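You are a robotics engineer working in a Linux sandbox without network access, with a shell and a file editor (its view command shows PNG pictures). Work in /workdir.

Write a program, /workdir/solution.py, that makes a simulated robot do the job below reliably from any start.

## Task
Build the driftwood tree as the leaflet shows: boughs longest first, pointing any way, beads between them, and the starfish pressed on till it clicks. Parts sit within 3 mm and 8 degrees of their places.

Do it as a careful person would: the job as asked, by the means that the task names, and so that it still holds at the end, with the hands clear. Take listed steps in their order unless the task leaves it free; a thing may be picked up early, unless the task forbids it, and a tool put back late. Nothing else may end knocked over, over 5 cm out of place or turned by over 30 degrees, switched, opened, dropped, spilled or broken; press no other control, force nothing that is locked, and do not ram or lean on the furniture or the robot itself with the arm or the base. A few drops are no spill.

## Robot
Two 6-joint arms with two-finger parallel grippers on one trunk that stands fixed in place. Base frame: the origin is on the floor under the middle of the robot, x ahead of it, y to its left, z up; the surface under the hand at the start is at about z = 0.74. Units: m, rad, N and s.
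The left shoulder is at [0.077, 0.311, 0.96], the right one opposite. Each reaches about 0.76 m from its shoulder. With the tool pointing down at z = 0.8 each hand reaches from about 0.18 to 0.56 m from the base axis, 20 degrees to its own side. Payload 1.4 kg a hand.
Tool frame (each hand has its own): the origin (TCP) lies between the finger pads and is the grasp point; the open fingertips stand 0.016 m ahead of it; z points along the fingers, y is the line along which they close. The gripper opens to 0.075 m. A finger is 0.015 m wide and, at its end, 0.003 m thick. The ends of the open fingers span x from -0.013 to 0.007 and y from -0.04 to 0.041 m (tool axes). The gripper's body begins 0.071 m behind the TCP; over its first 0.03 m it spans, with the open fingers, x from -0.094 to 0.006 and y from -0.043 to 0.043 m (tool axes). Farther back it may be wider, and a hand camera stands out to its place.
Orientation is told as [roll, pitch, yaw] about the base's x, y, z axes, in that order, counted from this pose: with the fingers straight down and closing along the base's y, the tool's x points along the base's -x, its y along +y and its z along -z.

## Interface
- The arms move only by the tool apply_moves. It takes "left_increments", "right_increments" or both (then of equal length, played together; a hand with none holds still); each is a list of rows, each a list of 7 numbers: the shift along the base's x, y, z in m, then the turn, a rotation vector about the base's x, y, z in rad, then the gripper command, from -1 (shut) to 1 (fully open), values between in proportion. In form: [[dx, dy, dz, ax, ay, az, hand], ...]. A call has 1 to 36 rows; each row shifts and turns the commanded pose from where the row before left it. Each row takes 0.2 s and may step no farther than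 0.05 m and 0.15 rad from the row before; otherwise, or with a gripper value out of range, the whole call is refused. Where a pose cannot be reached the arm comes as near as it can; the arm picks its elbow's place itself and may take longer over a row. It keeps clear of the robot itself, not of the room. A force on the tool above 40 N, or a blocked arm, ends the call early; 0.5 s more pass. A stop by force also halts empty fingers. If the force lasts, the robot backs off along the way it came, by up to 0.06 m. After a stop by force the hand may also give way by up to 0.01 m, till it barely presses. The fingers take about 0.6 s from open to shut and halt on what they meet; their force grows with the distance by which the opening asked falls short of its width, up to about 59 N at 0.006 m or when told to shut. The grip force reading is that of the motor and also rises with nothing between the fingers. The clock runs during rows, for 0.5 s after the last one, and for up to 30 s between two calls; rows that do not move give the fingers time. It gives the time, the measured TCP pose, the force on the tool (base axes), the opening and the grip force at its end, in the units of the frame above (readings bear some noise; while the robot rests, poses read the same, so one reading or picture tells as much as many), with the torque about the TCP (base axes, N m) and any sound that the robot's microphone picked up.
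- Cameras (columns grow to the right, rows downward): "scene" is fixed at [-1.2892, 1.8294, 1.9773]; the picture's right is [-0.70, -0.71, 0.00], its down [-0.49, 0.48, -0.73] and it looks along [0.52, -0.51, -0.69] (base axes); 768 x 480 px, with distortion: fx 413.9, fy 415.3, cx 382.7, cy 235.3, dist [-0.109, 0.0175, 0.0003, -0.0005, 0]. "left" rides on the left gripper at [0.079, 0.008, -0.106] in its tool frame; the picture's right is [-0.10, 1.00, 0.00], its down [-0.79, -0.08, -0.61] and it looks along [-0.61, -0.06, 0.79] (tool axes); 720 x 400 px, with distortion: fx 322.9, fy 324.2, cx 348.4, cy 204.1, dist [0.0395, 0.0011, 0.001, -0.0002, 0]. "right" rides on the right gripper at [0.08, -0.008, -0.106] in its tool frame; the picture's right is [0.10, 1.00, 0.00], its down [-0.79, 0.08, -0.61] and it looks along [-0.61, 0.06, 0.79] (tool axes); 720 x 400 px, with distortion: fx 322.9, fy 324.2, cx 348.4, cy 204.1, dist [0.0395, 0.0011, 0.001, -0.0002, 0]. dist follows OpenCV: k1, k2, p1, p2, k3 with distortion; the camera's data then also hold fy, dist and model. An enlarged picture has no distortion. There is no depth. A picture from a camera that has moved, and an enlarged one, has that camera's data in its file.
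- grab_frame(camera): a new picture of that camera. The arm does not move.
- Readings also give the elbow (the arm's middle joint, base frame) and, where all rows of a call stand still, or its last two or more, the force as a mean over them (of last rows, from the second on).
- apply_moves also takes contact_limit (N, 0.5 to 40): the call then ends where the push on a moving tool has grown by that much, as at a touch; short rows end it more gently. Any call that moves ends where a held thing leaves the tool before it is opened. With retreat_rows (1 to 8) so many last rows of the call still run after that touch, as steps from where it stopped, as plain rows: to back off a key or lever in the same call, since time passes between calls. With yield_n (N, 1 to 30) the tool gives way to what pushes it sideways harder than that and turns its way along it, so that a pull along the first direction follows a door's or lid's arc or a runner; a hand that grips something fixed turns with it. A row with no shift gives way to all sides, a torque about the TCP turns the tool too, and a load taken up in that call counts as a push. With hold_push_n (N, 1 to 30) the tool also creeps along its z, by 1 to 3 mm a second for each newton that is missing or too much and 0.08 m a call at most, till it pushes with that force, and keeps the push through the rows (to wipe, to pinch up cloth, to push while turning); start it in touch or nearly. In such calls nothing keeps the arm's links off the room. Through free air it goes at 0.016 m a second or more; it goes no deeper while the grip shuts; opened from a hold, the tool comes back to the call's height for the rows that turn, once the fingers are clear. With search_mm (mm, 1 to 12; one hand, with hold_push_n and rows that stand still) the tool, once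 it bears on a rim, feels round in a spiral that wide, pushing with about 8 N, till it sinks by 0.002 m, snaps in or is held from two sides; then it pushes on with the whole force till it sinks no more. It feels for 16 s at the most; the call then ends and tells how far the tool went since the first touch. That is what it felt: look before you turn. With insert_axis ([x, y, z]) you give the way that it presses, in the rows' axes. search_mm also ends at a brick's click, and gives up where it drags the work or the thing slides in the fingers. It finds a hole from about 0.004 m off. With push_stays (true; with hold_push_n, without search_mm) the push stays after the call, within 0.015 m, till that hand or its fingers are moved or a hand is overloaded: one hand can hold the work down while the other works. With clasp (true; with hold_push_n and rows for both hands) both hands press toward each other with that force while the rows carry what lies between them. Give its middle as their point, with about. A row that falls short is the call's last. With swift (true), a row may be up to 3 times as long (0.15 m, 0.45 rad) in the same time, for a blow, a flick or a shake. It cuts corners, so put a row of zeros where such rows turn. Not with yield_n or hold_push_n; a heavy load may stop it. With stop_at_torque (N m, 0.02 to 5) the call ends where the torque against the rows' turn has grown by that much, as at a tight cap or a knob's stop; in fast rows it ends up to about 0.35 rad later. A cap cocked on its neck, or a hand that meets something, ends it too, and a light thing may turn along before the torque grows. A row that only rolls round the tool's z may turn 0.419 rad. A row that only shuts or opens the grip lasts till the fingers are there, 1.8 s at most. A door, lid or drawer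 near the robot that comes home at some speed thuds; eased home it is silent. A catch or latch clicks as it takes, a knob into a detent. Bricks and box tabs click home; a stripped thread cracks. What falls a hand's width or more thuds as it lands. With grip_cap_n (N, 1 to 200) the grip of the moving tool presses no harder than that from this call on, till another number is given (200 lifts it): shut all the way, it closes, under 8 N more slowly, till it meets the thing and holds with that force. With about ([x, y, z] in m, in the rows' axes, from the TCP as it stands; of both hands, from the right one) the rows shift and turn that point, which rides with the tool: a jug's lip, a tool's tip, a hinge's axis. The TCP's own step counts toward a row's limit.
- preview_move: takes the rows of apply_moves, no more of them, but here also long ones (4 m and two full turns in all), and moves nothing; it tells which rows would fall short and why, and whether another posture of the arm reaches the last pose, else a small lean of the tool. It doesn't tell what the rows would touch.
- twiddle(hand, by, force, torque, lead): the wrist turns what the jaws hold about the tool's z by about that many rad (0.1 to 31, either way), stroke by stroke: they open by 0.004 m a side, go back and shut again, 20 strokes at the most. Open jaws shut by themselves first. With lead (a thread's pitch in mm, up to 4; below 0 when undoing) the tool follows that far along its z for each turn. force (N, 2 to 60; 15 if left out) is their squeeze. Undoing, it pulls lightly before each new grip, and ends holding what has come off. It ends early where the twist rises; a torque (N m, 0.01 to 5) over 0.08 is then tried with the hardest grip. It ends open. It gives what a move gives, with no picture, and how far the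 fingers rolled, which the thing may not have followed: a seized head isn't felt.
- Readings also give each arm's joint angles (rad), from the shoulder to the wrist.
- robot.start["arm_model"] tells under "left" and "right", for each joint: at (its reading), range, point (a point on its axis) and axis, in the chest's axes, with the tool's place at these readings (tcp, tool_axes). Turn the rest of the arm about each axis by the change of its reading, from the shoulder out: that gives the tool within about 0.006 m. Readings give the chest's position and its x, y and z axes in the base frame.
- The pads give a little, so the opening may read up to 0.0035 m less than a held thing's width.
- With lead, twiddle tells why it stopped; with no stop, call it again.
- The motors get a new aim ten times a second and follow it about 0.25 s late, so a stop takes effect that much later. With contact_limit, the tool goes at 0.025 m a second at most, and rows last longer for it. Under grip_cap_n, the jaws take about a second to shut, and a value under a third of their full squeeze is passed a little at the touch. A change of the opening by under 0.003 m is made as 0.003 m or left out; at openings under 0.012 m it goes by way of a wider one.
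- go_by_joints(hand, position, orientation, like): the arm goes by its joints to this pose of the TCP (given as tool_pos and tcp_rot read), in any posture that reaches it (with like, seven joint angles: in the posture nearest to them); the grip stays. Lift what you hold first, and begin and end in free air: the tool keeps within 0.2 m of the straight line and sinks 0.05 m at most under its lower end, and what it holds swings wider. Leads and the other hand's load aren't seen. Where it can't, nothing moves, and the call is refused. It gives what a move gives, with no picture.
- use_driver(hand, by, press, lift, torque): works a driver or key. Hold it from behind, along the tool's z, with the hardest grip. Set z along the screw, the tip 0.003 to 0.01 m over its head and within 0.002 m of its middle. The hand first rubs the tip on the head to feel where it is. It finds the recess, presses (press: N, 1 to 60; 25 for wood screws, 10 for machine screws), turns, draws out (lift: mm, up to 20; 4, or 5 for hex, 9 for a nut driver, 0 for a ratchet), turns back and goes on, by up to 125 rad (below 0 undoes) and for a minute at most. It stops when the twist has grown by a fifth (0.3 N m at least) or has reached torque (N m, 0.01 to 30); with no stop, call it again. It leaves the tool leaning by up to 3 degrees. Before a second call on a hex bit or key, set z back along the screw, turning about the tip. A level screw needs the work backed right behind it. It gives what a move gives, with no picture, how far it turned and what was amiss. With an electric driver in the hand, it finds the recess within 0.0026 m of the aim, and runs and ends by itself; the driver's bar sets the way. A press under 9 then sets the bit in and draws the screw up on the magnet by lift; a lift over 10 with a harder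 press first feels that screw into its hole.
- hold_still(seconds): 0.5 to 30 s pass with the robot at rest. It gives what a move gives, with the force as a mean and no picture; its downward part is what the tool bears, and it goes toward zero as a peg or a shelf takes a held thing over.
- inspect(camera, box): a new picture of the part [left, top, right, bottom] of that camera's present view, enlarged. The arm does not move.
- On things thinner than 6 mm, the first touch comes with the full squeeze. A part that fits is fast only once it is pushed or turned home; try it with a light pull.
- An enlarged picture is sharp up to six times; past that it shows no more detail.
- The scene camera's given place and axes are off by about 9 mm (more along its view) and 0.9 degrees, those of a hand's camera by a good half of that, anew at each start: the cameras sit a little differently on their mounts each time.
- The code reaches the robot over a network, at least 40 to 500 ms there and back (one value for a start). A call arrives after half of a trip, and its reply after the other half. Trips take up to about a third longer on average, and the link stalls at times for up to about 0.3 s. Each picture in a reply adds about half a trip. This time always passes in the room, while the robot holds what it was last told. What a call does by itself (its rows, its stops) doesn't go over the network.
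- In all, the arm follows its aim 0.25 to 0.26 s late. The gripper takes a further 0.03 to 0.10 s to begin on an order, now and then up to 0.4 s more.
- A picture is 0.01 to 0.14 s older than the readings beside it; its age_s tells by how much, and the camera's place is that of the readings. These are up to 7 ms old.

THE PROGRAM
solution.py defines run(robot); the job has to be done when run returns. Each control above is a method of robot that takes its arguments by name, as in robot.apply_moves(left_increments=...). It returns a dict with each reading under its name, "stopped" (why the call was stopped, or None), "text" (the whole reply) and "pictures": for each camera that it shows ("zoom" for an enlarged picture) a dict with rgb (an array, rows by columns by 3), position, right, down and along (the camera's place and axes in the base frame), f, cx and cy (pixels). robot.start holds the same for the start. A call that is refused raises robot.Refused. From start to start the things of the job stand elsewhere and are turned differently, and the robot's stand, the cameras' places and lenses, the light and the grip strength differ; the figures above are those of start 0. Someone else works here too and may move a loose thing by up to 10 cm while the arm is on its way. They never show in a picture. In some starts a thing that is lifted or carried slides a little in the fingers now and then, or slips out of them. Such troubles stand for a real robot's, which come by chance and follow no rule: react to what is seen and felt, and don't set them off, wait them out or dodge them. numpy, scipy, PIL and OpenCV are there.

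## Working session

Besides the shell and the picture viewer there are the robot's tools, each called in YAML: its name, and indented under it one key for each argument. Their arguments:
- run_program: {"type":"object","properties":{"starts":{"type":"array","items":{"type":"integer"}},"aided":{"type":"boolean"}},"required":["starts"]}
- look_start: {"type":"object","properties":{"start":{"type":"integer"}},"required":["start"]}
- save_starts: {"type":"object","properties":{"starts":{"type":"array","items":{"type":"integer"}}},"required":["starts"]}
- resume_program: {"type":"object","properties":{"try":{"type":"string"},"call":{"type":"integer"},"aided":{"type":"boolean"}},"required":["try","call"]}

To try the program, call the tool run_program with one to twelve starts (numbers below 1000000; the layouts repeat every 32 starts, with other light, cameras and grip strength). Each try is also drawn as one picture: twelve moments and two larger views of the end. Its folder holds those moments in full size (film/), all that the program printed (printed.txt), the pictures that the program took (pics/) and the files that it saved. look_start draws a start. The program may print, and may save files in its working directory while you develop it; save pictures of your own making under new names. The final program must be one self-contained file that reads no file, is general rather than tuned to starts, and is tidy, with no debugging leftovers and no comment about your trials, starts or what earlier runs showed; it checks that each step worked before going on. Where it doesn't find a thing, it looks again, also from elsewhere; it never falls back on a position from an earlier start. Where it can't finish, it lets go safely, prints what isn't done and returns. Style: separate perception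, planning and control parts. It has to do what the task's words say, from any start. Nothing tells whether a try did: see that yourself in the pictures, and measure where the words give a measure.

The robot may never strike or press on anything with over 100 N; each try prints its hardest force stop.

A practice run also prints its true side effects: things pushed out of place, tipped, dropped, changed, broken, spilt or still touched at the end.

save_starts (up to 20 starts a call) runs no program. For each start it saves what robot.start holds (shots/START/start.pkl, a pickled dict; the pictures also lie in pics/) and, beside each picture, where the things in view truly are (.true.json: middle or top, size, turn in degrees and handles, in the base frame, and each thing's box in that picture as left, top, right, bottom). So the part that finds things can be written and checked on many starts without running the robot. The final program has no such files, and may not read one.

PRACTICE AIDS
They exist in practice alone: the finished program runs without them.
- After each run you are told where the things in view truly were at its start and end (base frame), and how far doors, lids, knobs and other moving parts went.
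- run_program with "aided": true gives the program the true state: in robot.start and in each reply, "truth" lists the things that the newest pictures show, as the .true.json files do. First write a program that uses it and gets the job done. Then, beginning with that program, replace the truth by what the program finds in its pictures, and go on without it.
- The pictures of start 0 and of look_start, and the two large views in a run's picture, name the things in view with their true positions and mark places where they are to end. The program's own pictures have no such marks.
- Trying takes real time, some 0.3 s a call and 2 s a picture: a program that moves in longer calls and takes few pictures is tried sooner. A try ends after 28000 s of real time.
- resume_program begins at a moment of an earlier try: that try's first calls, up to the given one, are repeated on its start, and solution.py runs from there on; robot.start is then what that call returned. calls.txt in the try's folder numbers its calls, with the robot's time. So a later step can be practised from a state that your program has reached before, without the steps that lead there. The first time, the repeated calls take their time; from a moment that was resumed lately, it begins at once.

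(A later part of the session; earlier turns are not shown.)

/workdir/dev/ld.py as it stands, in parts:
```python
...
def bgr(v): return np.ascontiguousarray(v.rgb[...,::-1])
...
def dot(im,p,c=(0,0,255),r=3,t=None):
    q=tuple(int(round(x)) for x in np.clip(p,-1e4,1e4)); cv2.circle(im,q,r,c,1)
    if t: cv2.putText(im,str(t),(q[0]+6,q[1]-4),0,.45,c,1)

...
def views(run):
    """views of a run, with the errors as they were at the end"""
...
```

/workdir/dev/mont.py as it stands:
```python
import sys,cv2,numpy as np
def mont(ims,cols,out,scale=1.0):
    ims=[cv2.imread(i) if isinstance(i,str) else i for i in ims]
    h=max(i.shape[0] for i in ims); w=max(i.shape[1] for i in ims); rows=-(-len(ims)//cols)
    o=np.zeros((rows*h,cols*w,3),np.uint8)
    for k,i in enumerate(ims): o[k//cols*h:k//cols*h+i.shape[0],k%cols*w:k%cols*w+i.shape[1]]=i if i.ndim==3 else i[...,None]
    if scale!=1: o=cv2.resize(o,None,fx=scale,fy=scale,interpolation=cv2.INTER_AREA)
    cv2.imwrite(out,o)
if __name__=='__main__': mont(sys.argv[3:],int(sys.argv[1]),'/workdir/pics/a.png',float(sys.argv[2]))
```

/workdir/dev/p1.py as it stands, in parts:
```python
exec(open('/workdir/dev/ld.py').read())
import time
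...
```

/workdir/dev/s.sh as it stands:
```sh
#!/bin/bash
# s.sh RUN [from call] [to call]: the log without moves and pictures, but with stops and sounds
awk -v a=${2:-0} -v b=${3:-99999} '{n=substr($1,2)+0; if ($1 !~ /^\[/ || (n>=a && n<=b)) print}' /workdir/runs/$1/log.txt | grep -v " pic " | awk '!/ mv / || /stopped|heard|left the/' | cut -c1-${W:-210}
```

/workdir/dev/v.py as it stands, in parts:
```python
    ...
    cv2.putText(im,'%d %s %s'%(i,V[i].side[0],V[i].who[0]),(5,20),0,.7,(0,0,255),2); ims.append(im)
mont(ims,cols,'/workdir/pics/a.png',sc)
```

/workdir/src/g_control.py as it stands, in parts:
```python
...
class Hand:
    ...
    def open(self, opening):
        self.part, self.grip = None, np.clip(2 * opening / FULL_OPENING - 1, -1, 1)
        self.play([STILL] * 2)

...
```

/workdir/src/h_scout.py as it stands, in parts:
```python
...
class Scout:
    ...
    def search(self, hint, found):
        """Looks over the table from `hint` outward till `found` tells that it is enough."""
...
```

```bash
cd /workdir; f(){ W=170 dev/s.sh $1 | sed 's/truth//; s/  */ /g' | awk "/plan $2 /{c++} c>=1" | head -$3; echo ....; }; f 022_start9 5 14; f 022_start0 11 36
```

```text
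....
[625] plan 11 white 0.030 [0.4493 0.2974 0.76 ] left True [-0.0058 0. 0.0062]
[642] mis right hd 36 rod 0.62 off -2.0 lean 0.0 hole 0.41 e -2.7 z -5.2
[644] mis right hd 87 rod 0.71 off 4.2 lean -0.6 hole 0.36 e 10.3 z 12.5
[644] offset [10.9749 11.2093 0. ]
[644] ('bead', [0.505, 0.146, 0.996], -47.0, 1)
[647] mis right hd 87 rod 0.71 off 4.2 lean -0.6 hole 0.35 e -13.1 z 13.2
[649] mis right hd 45 rod 0.57 off -1.0 lean 0.3 hole 0.42 e -5.9 z 21.8
[649] offset [-13.3795 -5.0664 0. ]
[649] ('bead', [0.494, 0.135, 0.998], -47.0, 1)
[654] mis right hd 35 rod 0.62 off -1.6 lean 0.0 hole 0.35 e 5.5 z -3.8
[656] mis right hd 86 rod 0.70 off 4.4 lean -0.6 hole 0.33 e 1.2 z 10.6
[656] offset [ 0.8378 -6.1313 0. ]
[656] ('bead', [0.507, 0.138, 0.996], -47.0, 2)
[660] mis right hd 86 rod 0.71 off 4.5 lean -0.9 hole 0.34 e -0.2 z 6.8
[662] mis right hd 36 rod 0.62 off -1.5 lean 0.0 hole 0.36 e -1.0 z -5.5
[662] offset [-0.1137 1.2063 0. ]
[662] ('bead', [0.507, 0.146, 0.997], -46.0, 1)
[664] mis right hd 36 rod 0.61 off -1.5 lean 0.0 hole 0.36 e -0.9 z -5.1
[666] mis right hd 86 rod 0.71 off 4.5 lean -0.9 hole 0.32 e 11.4 z 13.6
[666] offset [12.0483 9.864 0. ]
[666] ('bead', [0.506, 0.145, 0.997], -46.0, 1)
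[667] SETBACK the white cannot be lined up with the rod
[678] plan 11 white 0.030 [0.476 0.4172 0.76 ] left True [-0.0056 -0.0016 0.0062]
[694] mis right hd 86 rod 0.71 off 3.4 lean -0.9 hole 0.30 e -2.2 z 7.6
[696] mis right hd 37 rod 0.63 off -1.5 lean 0.0 hole 0.43 e -15.0 z 7.1
[696] offset [-1.0985 17.8368 0. ]
[696] ('bead', [0.508, 0.145, 0.996], -128.0, 1)
[700] mis right hd 44 rod 0.55 off 1.3 lean 0.0 hole 0.44 e -1.3 z 11.9
[702] mis right hd 87 rod 0.67 off 4.4 lean -0.6 hole 0.33 e 0.2 z 17.4
[702] offset [0.3407 2.1378 0. ]
[702] ('bead', [0.509, 0.127, 0.999], -128.0, 0)
[704] mis right hd 87 rod 0.67 off 4.4 lean -0.6 hole 0.31 e 0.1 z 18.4
[706] mis right hd 45 rod 0.55 off -0.9 lean 0.3 hole 0.42 e 0.2 z 13.1
[706] offset [ 0.0804 -0.1479 0. ]
[706] ('bead', [0.508, 0.125, 0.998], -128.0, 0)
[707] lower [-0.0446 -1.3034 -1.4313]
....
```

```bash
cd /workdir && W=150 dev/s.sh 022_start9 | sed 's/truth//; s/  */ /g' | awk '/plan 3 /{c++} c>=1' | head -5;  W=150 dev/s.sh 022_start9 | sed 's/truth//; s/  */ /g' | awk '/plan 1 /{c++} c>=1' | head -22; python3 - <<'E'
exec(open('/workdir/dev/ld.py').read())
ims=[]
for run,a,b,n in (('022_start0',640,650,4),('022_start9',85,118,4),('022_start2',0,0,4)):
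    V=views(run)
    if not b: 
        import re; l=open('runs/'+run+'/log.txt').read(); a=int(re.search(r'\[(\d+)\] plan 7 ',l).group(1)); b=a+40
    for v in [v for v in V if a<=v.call<=b and v.who[0]=='_gauge'][:n]:
        im=bgr(v).copy()
        for p,c in v.dots: dot(im,p,c,5)
        c=v.dots[1][0].astype(int); im=cv2.copyMakeBorder(im,200,200,200,200,0)[c[1]+110:c[1]+370,c[0]+50:c[0]+350]
        cv2.putText(im,'%s %d'%(run[4:],v.call),(5,20),0,.6,(0,0,255),2); ims.append(im)
mont(ims,4,'/workdir/pics/a.png',1.2)
E
```

```text
[178] plan 3 teal 0.030 [0.4254 0.3683 0.76 ] left True [-0.0048 0.0033 0.0062]
[194] mis right hd 40 rod 0.46 off -4.1 lean 0.0 hole 0.40 e -12.8 z -7.2
[196] mis right hd 91 rod 0.43 off 7.4 lean -1.2 hole 0.76 e 2.9 z -6.5
[196] offset [ 2.578 18.9894 0. ]
[196] ('bead', [0.46, 0.194, 0.997], -78.0, 0)
[96] plan 1 teal 0.030 [ 0.4071 -0.0661 0.76 ] left True [-0.004 0.0042 0.0062]
[112] mis right hd 40 rod 0.45 off -3.6 lean 0.0 hole 0.88 e -0.7 z -15.0
[114] mis right hd 91 rod 0.43 off 7.5 lean -1.2 hole 0.79 e -1.2 z -4.4
[114] offset [-1.2225 -0.1378 0. ]
[114] ('bead', [0.455, 0.194, 0.998], 36.0, 0)
[118] mis right hd 91 rod 0.44 off 7.4 lean -1.2 hole 0.79 e 0.6 z -4.6
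[120] mis right hd 41 rod 0.48 off -3.8 lean 0.0 hole 0.91 e -0.5 z -16.1
[120] offset [0.6166 1.1646 0. ]
[120] ('bead', [0.457, 0.195, 0.997], 36.0, 0)
[122] mis right hd 41 rod 0.46 off -3.8 lean 0.0 hole 0.89 e -1.1 z -16.1
[124] mis right hd 91 rod 0.43 off 7.5 lean -1.2 hole 0.79 e 0.7 z -4.8
[124] offset [0.6876 2.0511 0. ]
[124] ('bead', [0.457, 0.195, 0.998], 36.0, 0)
[129] mis right hd 91 rod 0.42 off 9.0 lean -1.2 hole 0.75 e 0.5 z -4.4
[131] mis right hd 40 rod 0.43 off -3.1 lean -0.3 hole 0.89 e 1.5 z -15.6
[131] offset [ 0.5161 -1.4826 0. ]
[131] ('bead', [0.457, 0.192, 0.999], 36.0, 0)
[133] mis right hd 40 rod 0.46 off -3.3 lean 0.0 hole 0.93 e 0.3 z -15.8
[135] mis right hd 92 rod 0.41 off 8.9 lean -1.2 hole 0.76 e -0.2 z -4.8
[135] offset [-0.2027 -0.6041 0. ]
[135] ('bead', [0.456, 0.193, 0.998], 37.0, 1)
[136] lower [0.8158 0.7984 3.5569]
```

View /workdir/pics/a.png

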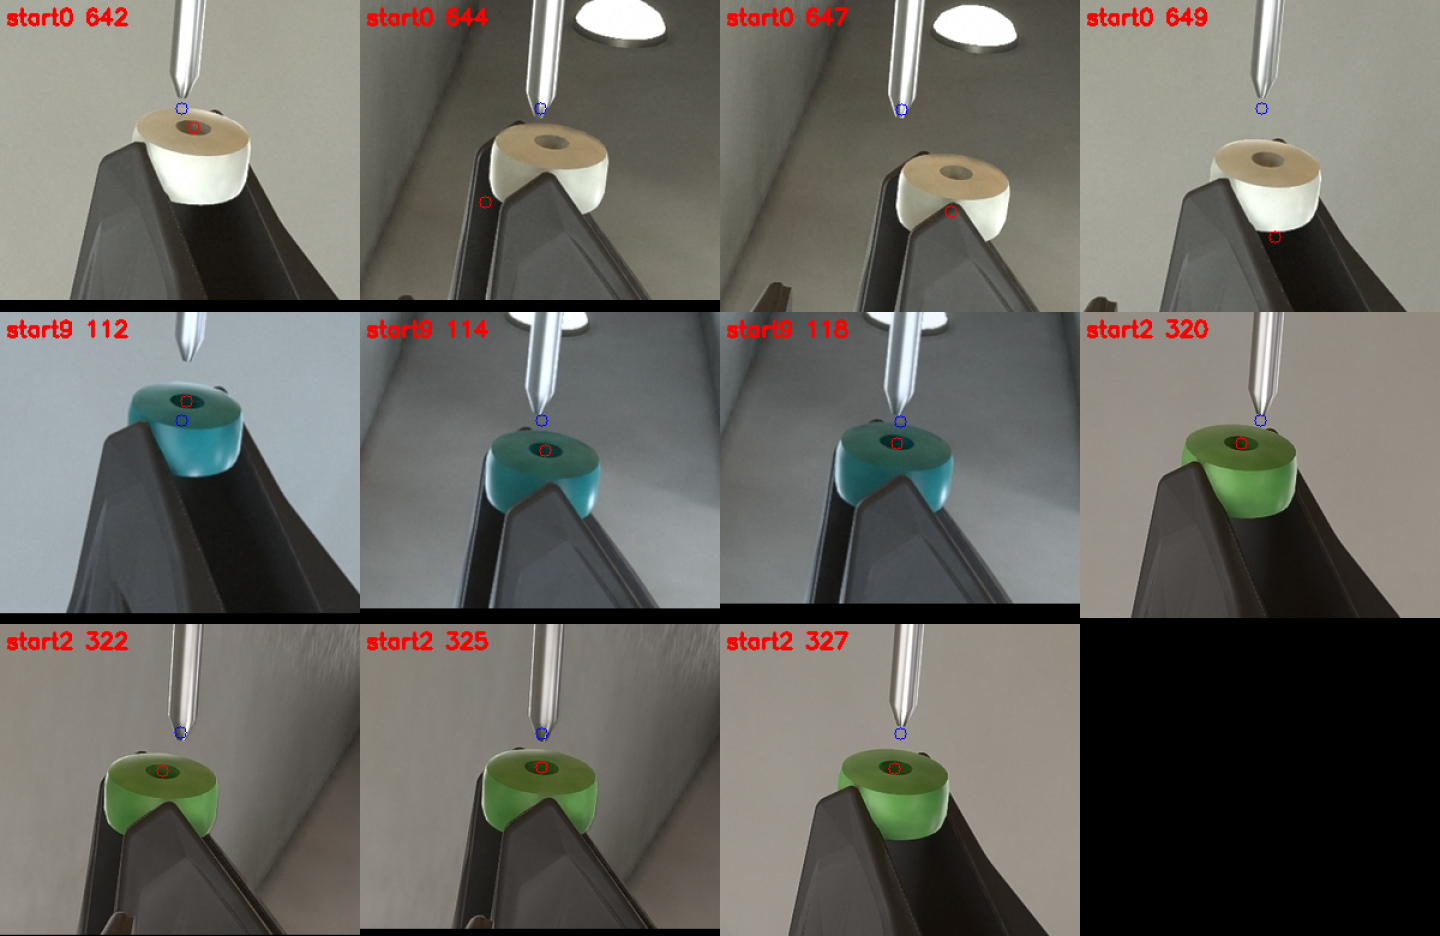

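```bash
cd /workdir && g(){ n=$(grep -m$3 "SETBACK $2" runs/$1/log.txt | tail -1 | sed 's/\[\([0-9]*\)\].*/\1/'); awk -v a=$((n-$4)) -v b=$((n+$5)) '{n=substr($1,2)+0; if (n>=a && n<=b) print}' runs/$1/log.txt | sed 's/  */ /g' | cut -c1-150; echo ...; }; g 022_start0 "the fingers" 1 9 0; g 022_start0 "the green has" 1 3 0;  g 022_start0 "the fingers" 2 7 0; W=120 dev/s.sh 022_start0 | grep "plan [37] "; W=120 dev/s.sh 022_start2 | sed 's/truth//; s/  */ /g' | awk '/plan 7 /{c++} c>=1' | head -22 | grep -v mis; tail -1 runs/022_start2/log.txt
```

```text
[170] pic 51 l look_at/look_down_on/take
[171] mv l 10 _travel/reach/go d [ 19.5 -12.9 -10.9] p [0.4397, -0.1365, 0.8232] F [0.5, -1.4, -1.2] w 0.0444 0.0
[172] pic 52 l take/add_part/dev_run
[173] mv l 11 arrive/take d [ 14.5 -11.6 -34.5] p [0.454, -0.1492, 0.7952] F [-0.6, 0.0, 1.2] w 0.0444 0.0
[174] mv l 6 arrive/take d [-0.4 1.2 -6.6] p [0.4541, -0.1483, 0.7884] F [-0.5, 1.0, 0.7] w 0.0444 0.1
[175] mv l 8 arrive/take d [ -0.6 0.4 -19.8] p [0.4553, -0.1502, 0.7765] F [-0.4, 1.3, 2.1] w 0.0444 0.2
[176] mv l 6 arrive/take d [-1.8 2.3 -7.9] p [0.4556, -0.1507, 0.7758] F [-1.0, 1.5, 2.4] w 0.0444 0.0
[177] mv l 6 arrive/take d [-2.1 2.8 -7.2] p [0.457, -0.1515, 0.7759] F [-0.2, -0.1, 4.6] w 0.0444 0.0
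[178] mv l 2 close_on/take/add_part/dev_run d [0. 0. 0.] p [0.456, -0.1552, 0.7756] F [-0.8, 0.3, 4.0] w 0.0 0.4
[179] mv l 2 open/take/add_part/dev_run d [0. 0. 0.] p [0.4565, -0.1562, 0.7771] F [0.1, 0.6, -0.2] w 0.0437 0.1 left hand out of reach, approached as
[179] SETBACK the fingers have missed the teal
...
[354] mv l 5 arrive/line_up d [-0.3 -5.9 -2.9] p [0.5164, 0.1421, 1.0216] F [-2.3, 0.2, -0.3] w 0.0193 17.0
[355] mv l 4 arrive/line_up d [-0.1 -1.8 -0.2] p [0.5157, 0.1403, 1.0217] F [-0.6, 0.9, 0.0] w 0.0193 17.5
[356] pic 96 r _gauge/hole_offset/line_up
[356] mis right hd 36 rod 0.61 off -1.7 lean 0.0 hole 0.55 e -1.8 z -1.2
[357] mv r 16 _travel/reach/_gauge d [121.3 -24.7 26.5] p [0.3765, 0.0557, 0.944] F [-0.8, -1.0, 1.3] w 0.0439 0.0 heard: thud stopped in row 1 (left 
[357] SETBACK the green has slipped out of the left hand
...
[460] mv l 13 _travel/reach/go d [ -4.2 4.4 -10.9] p [0.4082, 0.3492, 0.8294] F [0.8, -0.2, -0.2] w 0.0442 0.1
[461] pic 139 l take/add_part/dev_run
[462] mv l 12 arrive/take d [ 14.1 4. -37.7] p [0.421, 0.3528, 0.7935] F [-0.3, 0.0, 0.1] w 0.0442 0.1
[463] mv l 4 arrive/take d [ 0.9 0.3 -1.8] p [0.4233, 0.3534, 0.7927] F [-0.8, -1.1, 0.2] w 0.0442 0.1
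[464] mv l 9 arrive/take d [ -1.4 -0.2 -20.9] p [0.4229, 0.3534, 0.7726] F [-0.2, -0.4, 0.4] w 0.0442 0.1
[465] mv l 3 arrive/take d [-1. -0.3 -0.8] p [0.4219, 0.354, 0.7717] F [0.3, 0.1, 0.8] w 0.0442 0.1
[466] mv l 2 close_on/take/add_part/dev_run d [0. 0. 0.] p [0.4214, 0.3541, 0.7713] F [0.1, 0.1, 0.6] w 0.0 5.5
[467] mv l 2 open/take/add_part/dev_run d [0. 0. 0.] p [0.4213, 0.3538, 0.7713] F [0.1, 0.9, 0.1] w 0.0437 0.0
[467] SETBACK the fingers have missed the green
...
[167] plan 3 teal 0.030 [ 0.4524 -0.1246  0.76  ] left True [-0.004   0.0043  0.0062]
[193] plan 3 teal 0.030 [ 0.4522 -0.1271  0.7651] left True [-0.0039  0.0043  0.0062]
[331] plan 7 green 0.030 [ 0.4425 -0.0693  0.76  ] left True [-0.0042  0.0041  0.0062]
[456] plan 7 green 0.030 [0.4154 0.36   0.76  ] left True [-0.0058 -0.001   0.0062]
[476] plan 7 green 0.030 [0.3385 0.5516 0.752 ] left True [-0.0043 -0.0039  0.0062]
[304] plan 7 green 0.030 [0.435 0.1966 0.76 ] left True [-0.0056 0.0016 0.0062]
[322] offset [ 2.5655 -3.1038 0. ]
[322] ('bead', [0.511, -0.008, 0.998], -102.0, 1)
[327] offset [-0.8112 -1.115 0. ]
[327] ('bead', [0.508, -0.006, 1.0], -102.0, 1)
[332] offset [0.4637 1.1583 0. ]
[332] ('bead', [0.509, -0.002, 0.991], -102.0, 1)
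[337] offset [1.0244 1.8987 0. ]
[337] ('bead', [0.51, -0.003, 0.992], -102.0, 1)
[343] offset [0.6547 1.6444 0. ]
[343] ('bead', [0.508, -0.004, 0.995], -102.0, 1)
[346] SETBACK the green cannot be lined up with the rod
[1056] cpu 98.363491309
```

```bash
cd /workdir && awk '{n=substr($1,2)+0; if (n>=316 && n<=346) print}' runs/022_start2/log.txt | grep " mv l" | sed 's/  */ /g' | cut -c1-130; python3 - <<'E'
exec(open('/workdir/dev/ld.py').read())
V=views('022_start0')
for v in V:
    if 357<=v.call<=480:
        g=[(t['centre'],t['tilt']) for t in v.truth if 'green' in t['name']]
        if g and g!=globals().get('last'): print(v.n,v.call,g)
        last=g
mont([bgr(V[i]) for i in (138,139,140)],3,'/workdir/pics/a.png',.6)
E
```

```text
[317] mv l 35 _travel/reach/go d [ 87.3 -205.6 197.2] p [0.513, -0.0027, 1.0095] F [3.7, -2.0, 2.8] w 0.0218 16.2
[318] mv l 6 arrive/thread d [-1.1 0.7 -8.5] p [0.5123, -0.0009, 1.0033] F [1.0, 0.1, -0.4] w 0.0218 15.9
[323] mv l 5 arrive/line_up d [-2.6 3. -3.2] p [0.51, 0.0018, 0.9972] F [-3.1, 1.9, -1.9] w 0.0218 15.8
[324] mv l 5 arrive/line_up d [-0.2 -0.1 3.7] p [0.51, 0.0018, 1.0031] F [-3.5, 2.2, -1.5] w 0.0218 16.1
[328] mv l 5 arrive/line_up d [ 0.7 1.2 -6.2] p [0.5102, 0.0021, 0.9993] F [0.2, -1.0, 0.3] w 0.0218 16.7
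[329] mv l 4 arrive/line_up d [0.6 1.1 1.7] p [0.5105, 0.0038, 0.9998] F [-1.9, 1.1, -1.8] w 0.0218 16.9
[333] mv l 4 arrive/line_up d [-0.4 -1.1 2.1] p [0.5105, 0.0028, 1.0034] F [3.8, -3.0, 1.5] w 0.0218 16.7
[334] mv l 4 arrive/line_up d [ 0.7 0.9 -2.4] p [0.5112, 0.0038, 1.0014] F [1.2, -0.3, -0.6] w 0.0218 16.4
[338] mv l 4 arrive/line_up d [-1. -1.9 1.7] p [0.5105, 0.0028, 1.0025] F [-0.4, 1.3, -0.8] w 0.0218 16.6
[339] mv l 4 arrive/line_up d [-0.2 -1.5 -1.5] p [0.5114, 0.0014, 0.9995] F [-3.4, 2.3, -2.5] w 0.0218 16.0
[340] mv l 4 arrive/line_up d [-1.1 -0.1 1.5] p [0.5094, 0.0019, 1.0007] F [0.0, 1.0, -1.1] w 0.0218 15.5
[344] mv l 4 arrive/line_up d [-0.6 -1.7 -1. ] p [0.5089, -0.0007, 0.9996] F [-0.4, 0.5, -0.4] w 0.0218 16.4
[345] mv l 3 arrive/line_up d [-0.3 0.8 1.4] p [0.5095, 0.0021, 1.0019] F [-3.1, 3.5, -1.6] w 0.0218 16.5
[346] mv l 4 arrive/line_up d [-0.9 -2. -0.9] p [0.5072, -0.002, 0.9988] F [-0.2, -0.8, -0.9] w 0.0218 16.3
97 362 [([0.352, 0.543, 0.746], 0), ([0.426, 0.352, 0.754], 0)]
140 470 [([0.352, 0.543, 0.746], 0), ([0.448, 0.426, 0.754], 0)]
```

View /workdir/pics/a.png

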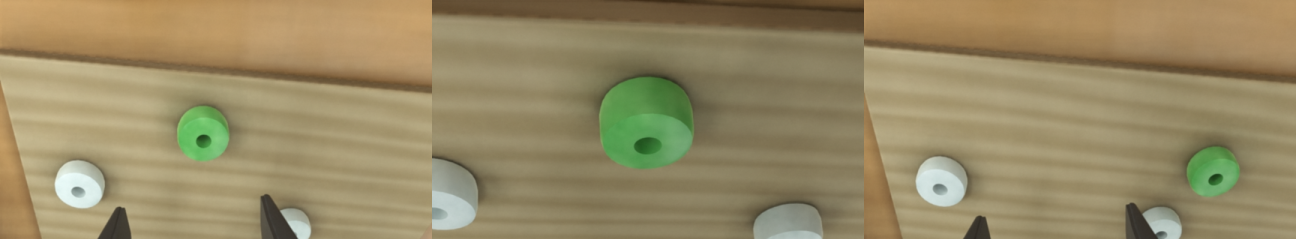

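```bash
cd /workdir; wc -l src/*.py; ls dev runs
```

```text
  251 src/a_base.py
   39 src/b_vheld.py
  320 src/b_views.py
  123 src/b_wstar.py
  101 src/c_calib.py
  136 src/d_bench.py
  122 src/e_plan.py
  141 src/f_moves.py
  166 src/g_control.py
  163 src/h_scout.py
  167 src/i_job.py
 1729 total
dev:
D.pkl
build.sh
cal1.pkl
cal1.py
cal2.py
cals.pkl
e1.py
e10.py
e11.py
e12.py
e13.py
e2.py
e3.py
e4.py
e5.py
e6.py
e7.py
e8.py
e9.py
gtcal.pkl
gtcal.py
h.py
kin.py
lay.pkl
ld.py
log.py
mont.py
p1.py
pnp0.py
rows.pkl
s.sh
starfit.pkl
sub.py
t1.py
t10.py
t11.py
t12.py
t13.py
t14.py
t15.py
t16.py
t17.py
t2.py
t3.py
t4.py
t5.py
t6.py
t7.py
t8.py
t9.py
t_ik.py
v.py

runs:
002_start1
003_start0
004_start0
005_start0
006_start0
006_start2
006_start6
007_start0
008_start0
009_start0
009_start11
009_start14
009_start16
009_start17
009_start19
009_start2
009_start3
009_start4
009_start5
009_start6
009_start9
010_start0
011_start11
011_start14
011_start16
011_start17
011_start2
011_start3
011_start5
011_start6
011_start9
012_start0
013_start0
014_start0
015_start0
016_start0
017_start0
018_start0
019_start0
020_start0
021_start0
022_start0
022_start2
022_start9
```

```bash
cd /workdir; cat src/a_base.py src/b_vheld.py
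```

```text
"""Builds the driftwood tree with a two-armed robot.

One hand takes a part and threads it on the rod while the other hand's camera watches from the side.
A part that cannot be taken to the rod as it lies is first laid down elsewhere.
Sections: constants, geometry, perception, planning, control, the job. Units: m, rad, N.
"""
import functools
import itertools
from dataclasses import dataclass, field

import cv2
import numpy as np
from scipy import ndimage, optimize
from scipy.spatial.transform import Rotation

# ======================================================================================
# Constants: the kit as its leaflet lists it, and the hand
# ======================================================================================

DEG = np.pi / 180
UP = np.array([0.0, 0.0, 1.0])
SIDES = ("left", "right")

WORK_MIDDLE = np.array([0.46, 0.05, 0.75])  # the part of the table that the hands can reach
WORK_HALF = (0.28, 0.65)
TABLE_Z = 0.740
BOARD_Z = 0.748
STONE_Z = 0.770
STONE_RADIUS = 0.074
ROD_TOP = 0.985
ROD_RADIUS = 0.003
ROD_CONE = 0.006
ROD_FLAT = 0.001
HOLE_RADIUS = 0.0037
BEAD_RADIUS = 0.012
BEAD_HEIGHT = 0.012
BOUGH_WIDTH = 0.024
BOUGH_HEIGHT = 0.014
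BOUGH_LENGTHS = (0.200, 0.181, 0.162, 0.143, 0.124, 0.105, 0.086, 0.067)
BEAD_COLOURS = ("teal", "teal", "teal", "green", "green", "white", "white")
ORDER = [kind for colour in (*BEAD_COLOURS, "star") for kind in ("bough", colour)]

# The starfish's frame: its origin is the star's middle, z points away from the socket, x stands on the star's faces.
STAR_RADIUS = 0.0345
STAR_NOTCH = 0.013
STAR_TIP_WIDTH = 0.006
STAR_THICKNESS = 0.005
SOCKET_RADIUS = 0.012
SOCKET_MOUTH = -0.037
SOCKET_SHOULDER = -0.018

FULL_OPENING = 0.075
FINGER_LENGTH = 0.087
FINGERTIP = np.array([0.006, 0.0, 0.016])  # the corner of a finger's end that faces the hand's camera
FINGERTIP_HALF_THICKNESS = 0.0012


class Setback(Exception):
    """A step has not worked."""


# ======================================================================================
# Geometry
# ======================================================================================

def unit(vector):
    return vector / np.linalg.norm(vector, axis=-1, keepdims=True)


def turn(rotation_vector):
    return cv2.Rodrigues(np.asarray(rotation_vector, float))[0]


def turn_between(start, end):
    """The rotation vector, in the base's axes, that takes the axes `start` to the axes `end`."""
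    return Rotation.from_matrix(end @ start.T).as_rotvec()


def wrap(angle, period=2 * np.pi):
    return (angle + period / 2) % period - period / 2


def level(heading):
    """The level unit vector that points this way."""
    return np.array([np.cos(heading), np.sin(heading), 0.0])


def bearing(vector):
    return np.arctan2(vector[1], vector[0])


def angle_about(axis, start, end):
    start, end = start - axis * (axis @ start), end - axis * (axis @ end)
    return np.arctan2(axis @ np.cross(start, end), start @ end)


FINGERS_DOWN = np.diag([-1.0, 1.0, -1.0])


def tool_axes(heading, pitch, roll=0.0):
    """Tool axes with the camera looking along `heading` and the fingers raised forward from straight down."""
    return turn([0, 0, heading]) @ turn([roll, 0, 0]) @ turn([0, -pitch, 0]) @ FINGERS_DOWN


@dataclass(frozen=True)
class Pose:
    p: np.ndarray
    R: np.ndarray

    @staticmethod
    def placing(point, place, axes):
        """The pose with these axes that brings `point` of its own frame to `place`."""
        return Pose(place - axes @ point, axes)

    def __matmul__(self, other):
        if isinstance(other, Pose):
            return Pose(self @ other.p, self.R @ other.R)
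        return np.asarray(other) @ self.R.T + self.p

    def inverse(self):
        return Pose(-self.R.T @ self.p, self.R.T)

    def local(self, points):
        return (np.asarray(points) - self.p) @ self.R

    def shifted(self, shift):
        return Pose(self.p + shift, self.R)

    def way_to(self, goal, step, angle):
        """Evenly spaced poses up to and including `goal`."""
        shift, spin = goal.p - self.p, turn_between(self.R, goal.R)
        count = int(max(np.linalg.norm(shift) / step, np.linalg.norm(spin) / angle)) + 1
        return [Pose(self.p + shift * k, turn(spin * k) @ self.R) for k in np.arange(1, count + 1) / count]


def corners(centre, half):
    """The eight corners of an upright box."""
    return centre + np.array(list(itertools.product((-1, 1), repeat=3))) * half


def block(start, end, radius, bottom, top):
    """An obstacle: all between two heights that lies within `radius` of a level line."""
    return np.array([*start[:2], *end[:2], radius, bottom, top])


def row_of_balls(start, end, radius, spacing):
    count = int(np.linalg.norm(np.subtract(end, start)) / spacing) + 2
    return np.column_stack([np.linspace(start, end, count), np.full(count, radius)])


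def read_pose(reply, side):
    axes = Rotation.from_euler("xyz", reply[side + "_tcp_rot"]).as_matrix() @ FINGERS_DOWN
    return Pose(np.array(reply[side + "_tool_pos"], float), axes)


def picture_pose(picture):
    axes = Rotation.from_matrix(np.column_stack([picture["right"], picture["down"], picture["along"]]))
    return Pose(np.array(picture["position"], float), axes.as_matrix())


class Arm:
    """One arm's kinematics, and the errors that lie between its readings and its true pose."""

    JOINTS = [0, 1, 3, 4, 5, 6]
    MIDDLE = np.array([0.0, 0.3, 1.3, 1.0, np.pi / 2, 0.0])
    LEAST_BEND = 33 * DEG  # of the elbow; the readings of a straighter arm cannot be trusted
    SAG = np.array([0.0, 0.0, -0.007, -0.014, -0.021, 0.0])  # what the joints give way, per radian from the middle
    ERROR_SPREAD = np.r_[np.array([0.7, 1.6, 1.7, 2.2, 1.4, 1.5]) * DEG, np.full(3, 0.5 * DEG), 0.006, 0.004, 0.006,
                         0.02, 0.02, 0.006, 0.006, 0.013, 0.011]

    def __init__(self, start, side):
        model, chest = start["arm_model"][side], np.array(start["chest position"])
        self.side = side
        self.at = np.array(model["at"])[self.JOINTS]
        self.limits = np.array(model["range"])[self.JOINTS]
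        self.points = np.array(model["point"])[self.JOINTS] + chest
        self.axes = unit(np.array(model["axis"])[self.JOINTS])
        self.tool = Pose(np.array(model["tcp"]) + chest, Rotation.from_matrix(np.array(model["tool_axes"]).T).as_matrix())
        self.shoulder = self.points[0]
        self.wrist = self.points[5] + self.axes[5] * (self.axes[5] @ (self.points[4] - self.points[5]))
        picture = start["pictures"][side]
        self.told_mount = read_pose(start, side).inverse() @ picture_pose(picture)
        self.lens = np.array([picture["f"], picture["cx"], picture["cy"]])
        self.frame_size = np.array(picture["rgb"].shape[1::-1])
        self.errors = np.zeros(len(self.ERROR_SPREAD))  # joint offsets, the camera mount's turn and shift, joint gains

    @property
    def mount(self):
        return Pose(self.told_mount.p + self.errors[9:12], turn(self.errors[6:9]) @ self.told_mount.R)

    def chain(self, joints):
        """The tool's pose and the places of the joints at these joint angles."""
        shift, axes, places = np.zeros(3), np.eye(3), []
        for point, axis, angle in zip(self.points, self.axes, joints - self.at):
            places.append(axes @ point + shift)
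            axes = axes @ turn(axis * angle)
            shift = places[-1] - axes @ point
        return Pose(shift, axes) @ self.tool, np.array(places)

    def joints_at(self, pose):
        """The joint angles for this pose of the tool, limits aside; None if it is too far away."""
        motion = pose @ self.tool.inverse()
        change = np.zeros(6)
        wrist = motion @ self.wrist - self.shoulder
        change[0] = angle_about(self.axes[0], self.wrist - self.shoulder, wrist)
        back = turn(-self.axes[0] * change[0])
        wrist, spin, hinge = back @ wrist + self.shoulder, back @ motion.R, self.axes[1]
        sense = np.sign(self.axes[4] @ np.cross(hinge, self.axes[5]))
        pitch = angle_about(hinge, self.axes[4], sense * np.cross(hinge, spin @ self.axes[5]))
        span = wrist - turn(hinge * pitch) @ (self.wrist - self.points[3]) - self.points[1]
        upper, fore = self.points[2] - self.points[1], self.points[3] - self.points[2]
        cosine = (span @ span - upper @ upper - fore @ fore) / (2 * np.linalg.norm(upper) * np.linalg.norm(fore))
        if abs(cosine) >= 1:
            return None
        change[2] = np.arccos(cosine) - angle_about(hinge, upper, fore)
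        change[1] = angle_about(hinge, upper + turn(hinge * change[2]) @ fore, span)
        change[3] = pitch - change[1] - change[2]
        spin = turn(-hinge * pitch) @ spin
        change[4] = angle_about(self.axes[4], self.axes[5], spin @ self.axes[5])
        spin = turn(-self.axes[4] * change[4]) @ spin
        change[5] = angle_about(self.axes[5], self.axes[4], spin @ self.axes[4])
        return wrap(self.at + change)

    def slack(self, pose):
        """How far the nearest joint is from its end when the tool truly has this pose."""
        joints = self.joints_at(pose)
        if joints is None:
            return -1.0
        joints = joints - self.offsets(joints)
        return min(np.min(joints - self.limits[:, 0]), np.min(self.limits[:, 1] - joints), joints[2] - self.LEAST_BEND)

    def offsets(self, joints):
        return self.errors[:6] + (self.SAG + self.errors[12:]) * (joints - self.MIDDLE)

    def _offset(self, pose, joints, offsets):
        return self.chain(joints + offsets)[0] @ self.chain(joints)[0].inverse() @ pose

    def true_pose(self, reading, joints):
        return self._offset(reading, joints, self.offsets(joints))

    def reading_at(self, pose):
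        """What the arm reads when the tool truly has this pose."""
        joints = self.joints_at(pose)
        return pose if joints is None else self._offset(pose, joints, -self.offsets(joints - self.offsets(joints)))

    def aimed(self, target, heading, elevation, distance, below=16 * DEG):
        """The tool pose whose camera looks down on `target`, which shows `below` its line of sight."""
        sight = self.mount.R[:, 2]
        pitch = np.pi / 2 - elevation - np.arctan2(-sight[0], sight[2]) + below
        place = target - distance * (level(heading) * np.cos(elevation) - UP * np.sin(elevation))
        return Pose.placing(self.mount.p, place, tool_axes(heading, pitch))


def facing_sheet(view, centre, half, step):
    """An upright patch of a view, square to the line of sight."""
    sight = unit(centre - view.camera.p)
    right = unit(np.cross(sight, UP))
    return Sheet(view, centre, np.cross(sight, right), right, half, step, hidden=[])


def mean_over(image, area):
    return cv2.filter2D(image, -1, (area / area.sum()).astype(np.float32), borderType=cv2.BORDER_REPLICATE)


def find_slanted_hole(view, guess, reach):
    """The pixel of a hole near `guess` that is seen at a low angle, and its contrast."""
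    sheet = facing_sheet(view, guess, (reach + 0.005, reach + 0.007), 0.0002)
    value = sheet.tones.mean(2)
    down, right = np.mgrid[-20:21, -30:31] * sheet.step
    steepness = abs(unit(view.camera.p - guess)[2])
    response = np.zeros_like(value)
    for squash, slant in itertools.product(np.maximum(steepness + np.array([-0.08, 0.0, 0.1]), 0.08), (-0.1, 0.0, 0.1)):
        high = down - slant * right
        inner = np.hypot(right / HOLE_RADIUS, high / (HOLE_RADIUS * squash)) < 0.92
        near, far = (np.hypot(right / (HOLE_RADIUS + gap), high / (HOLE_RADIUS * squash + gap)) < 1 for gap in (0.0003, 0.001))
        rim = far & ~near
        steps = [mean_over(value, rim & side) - mean_over(value, inner & side)
                 for side in (high > 0, high < 0, right > 0.002, right < -0.002)]
        response = np.maximum(response, 0.6 * np.min(steps, 0) + 0.4 * np.mean(steps, 0))
    response *= np.hypot(*np.meshgrid(sheet.v, sheet.u)) < reach
    row, column = np.unravel_index(response.argmax(), response.shape)
    return view.project(sheet.place(row, column)), response.max()


def solve_offset(measures):
    """The level offset that fits these measures, each a direction and the offset along it; None if they leave it open."""
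    directions = np.array([direction[:2] for direction, _ in measures]).reshape(-1, 2)
    if np.linalg.eigvalsh(directions.T @ directions)[0] < 0.2:
        return None
    return np.append(np.linalg.lstsq(directions, [value for _, value in measures], rcond=None)[0], 0.0)
```

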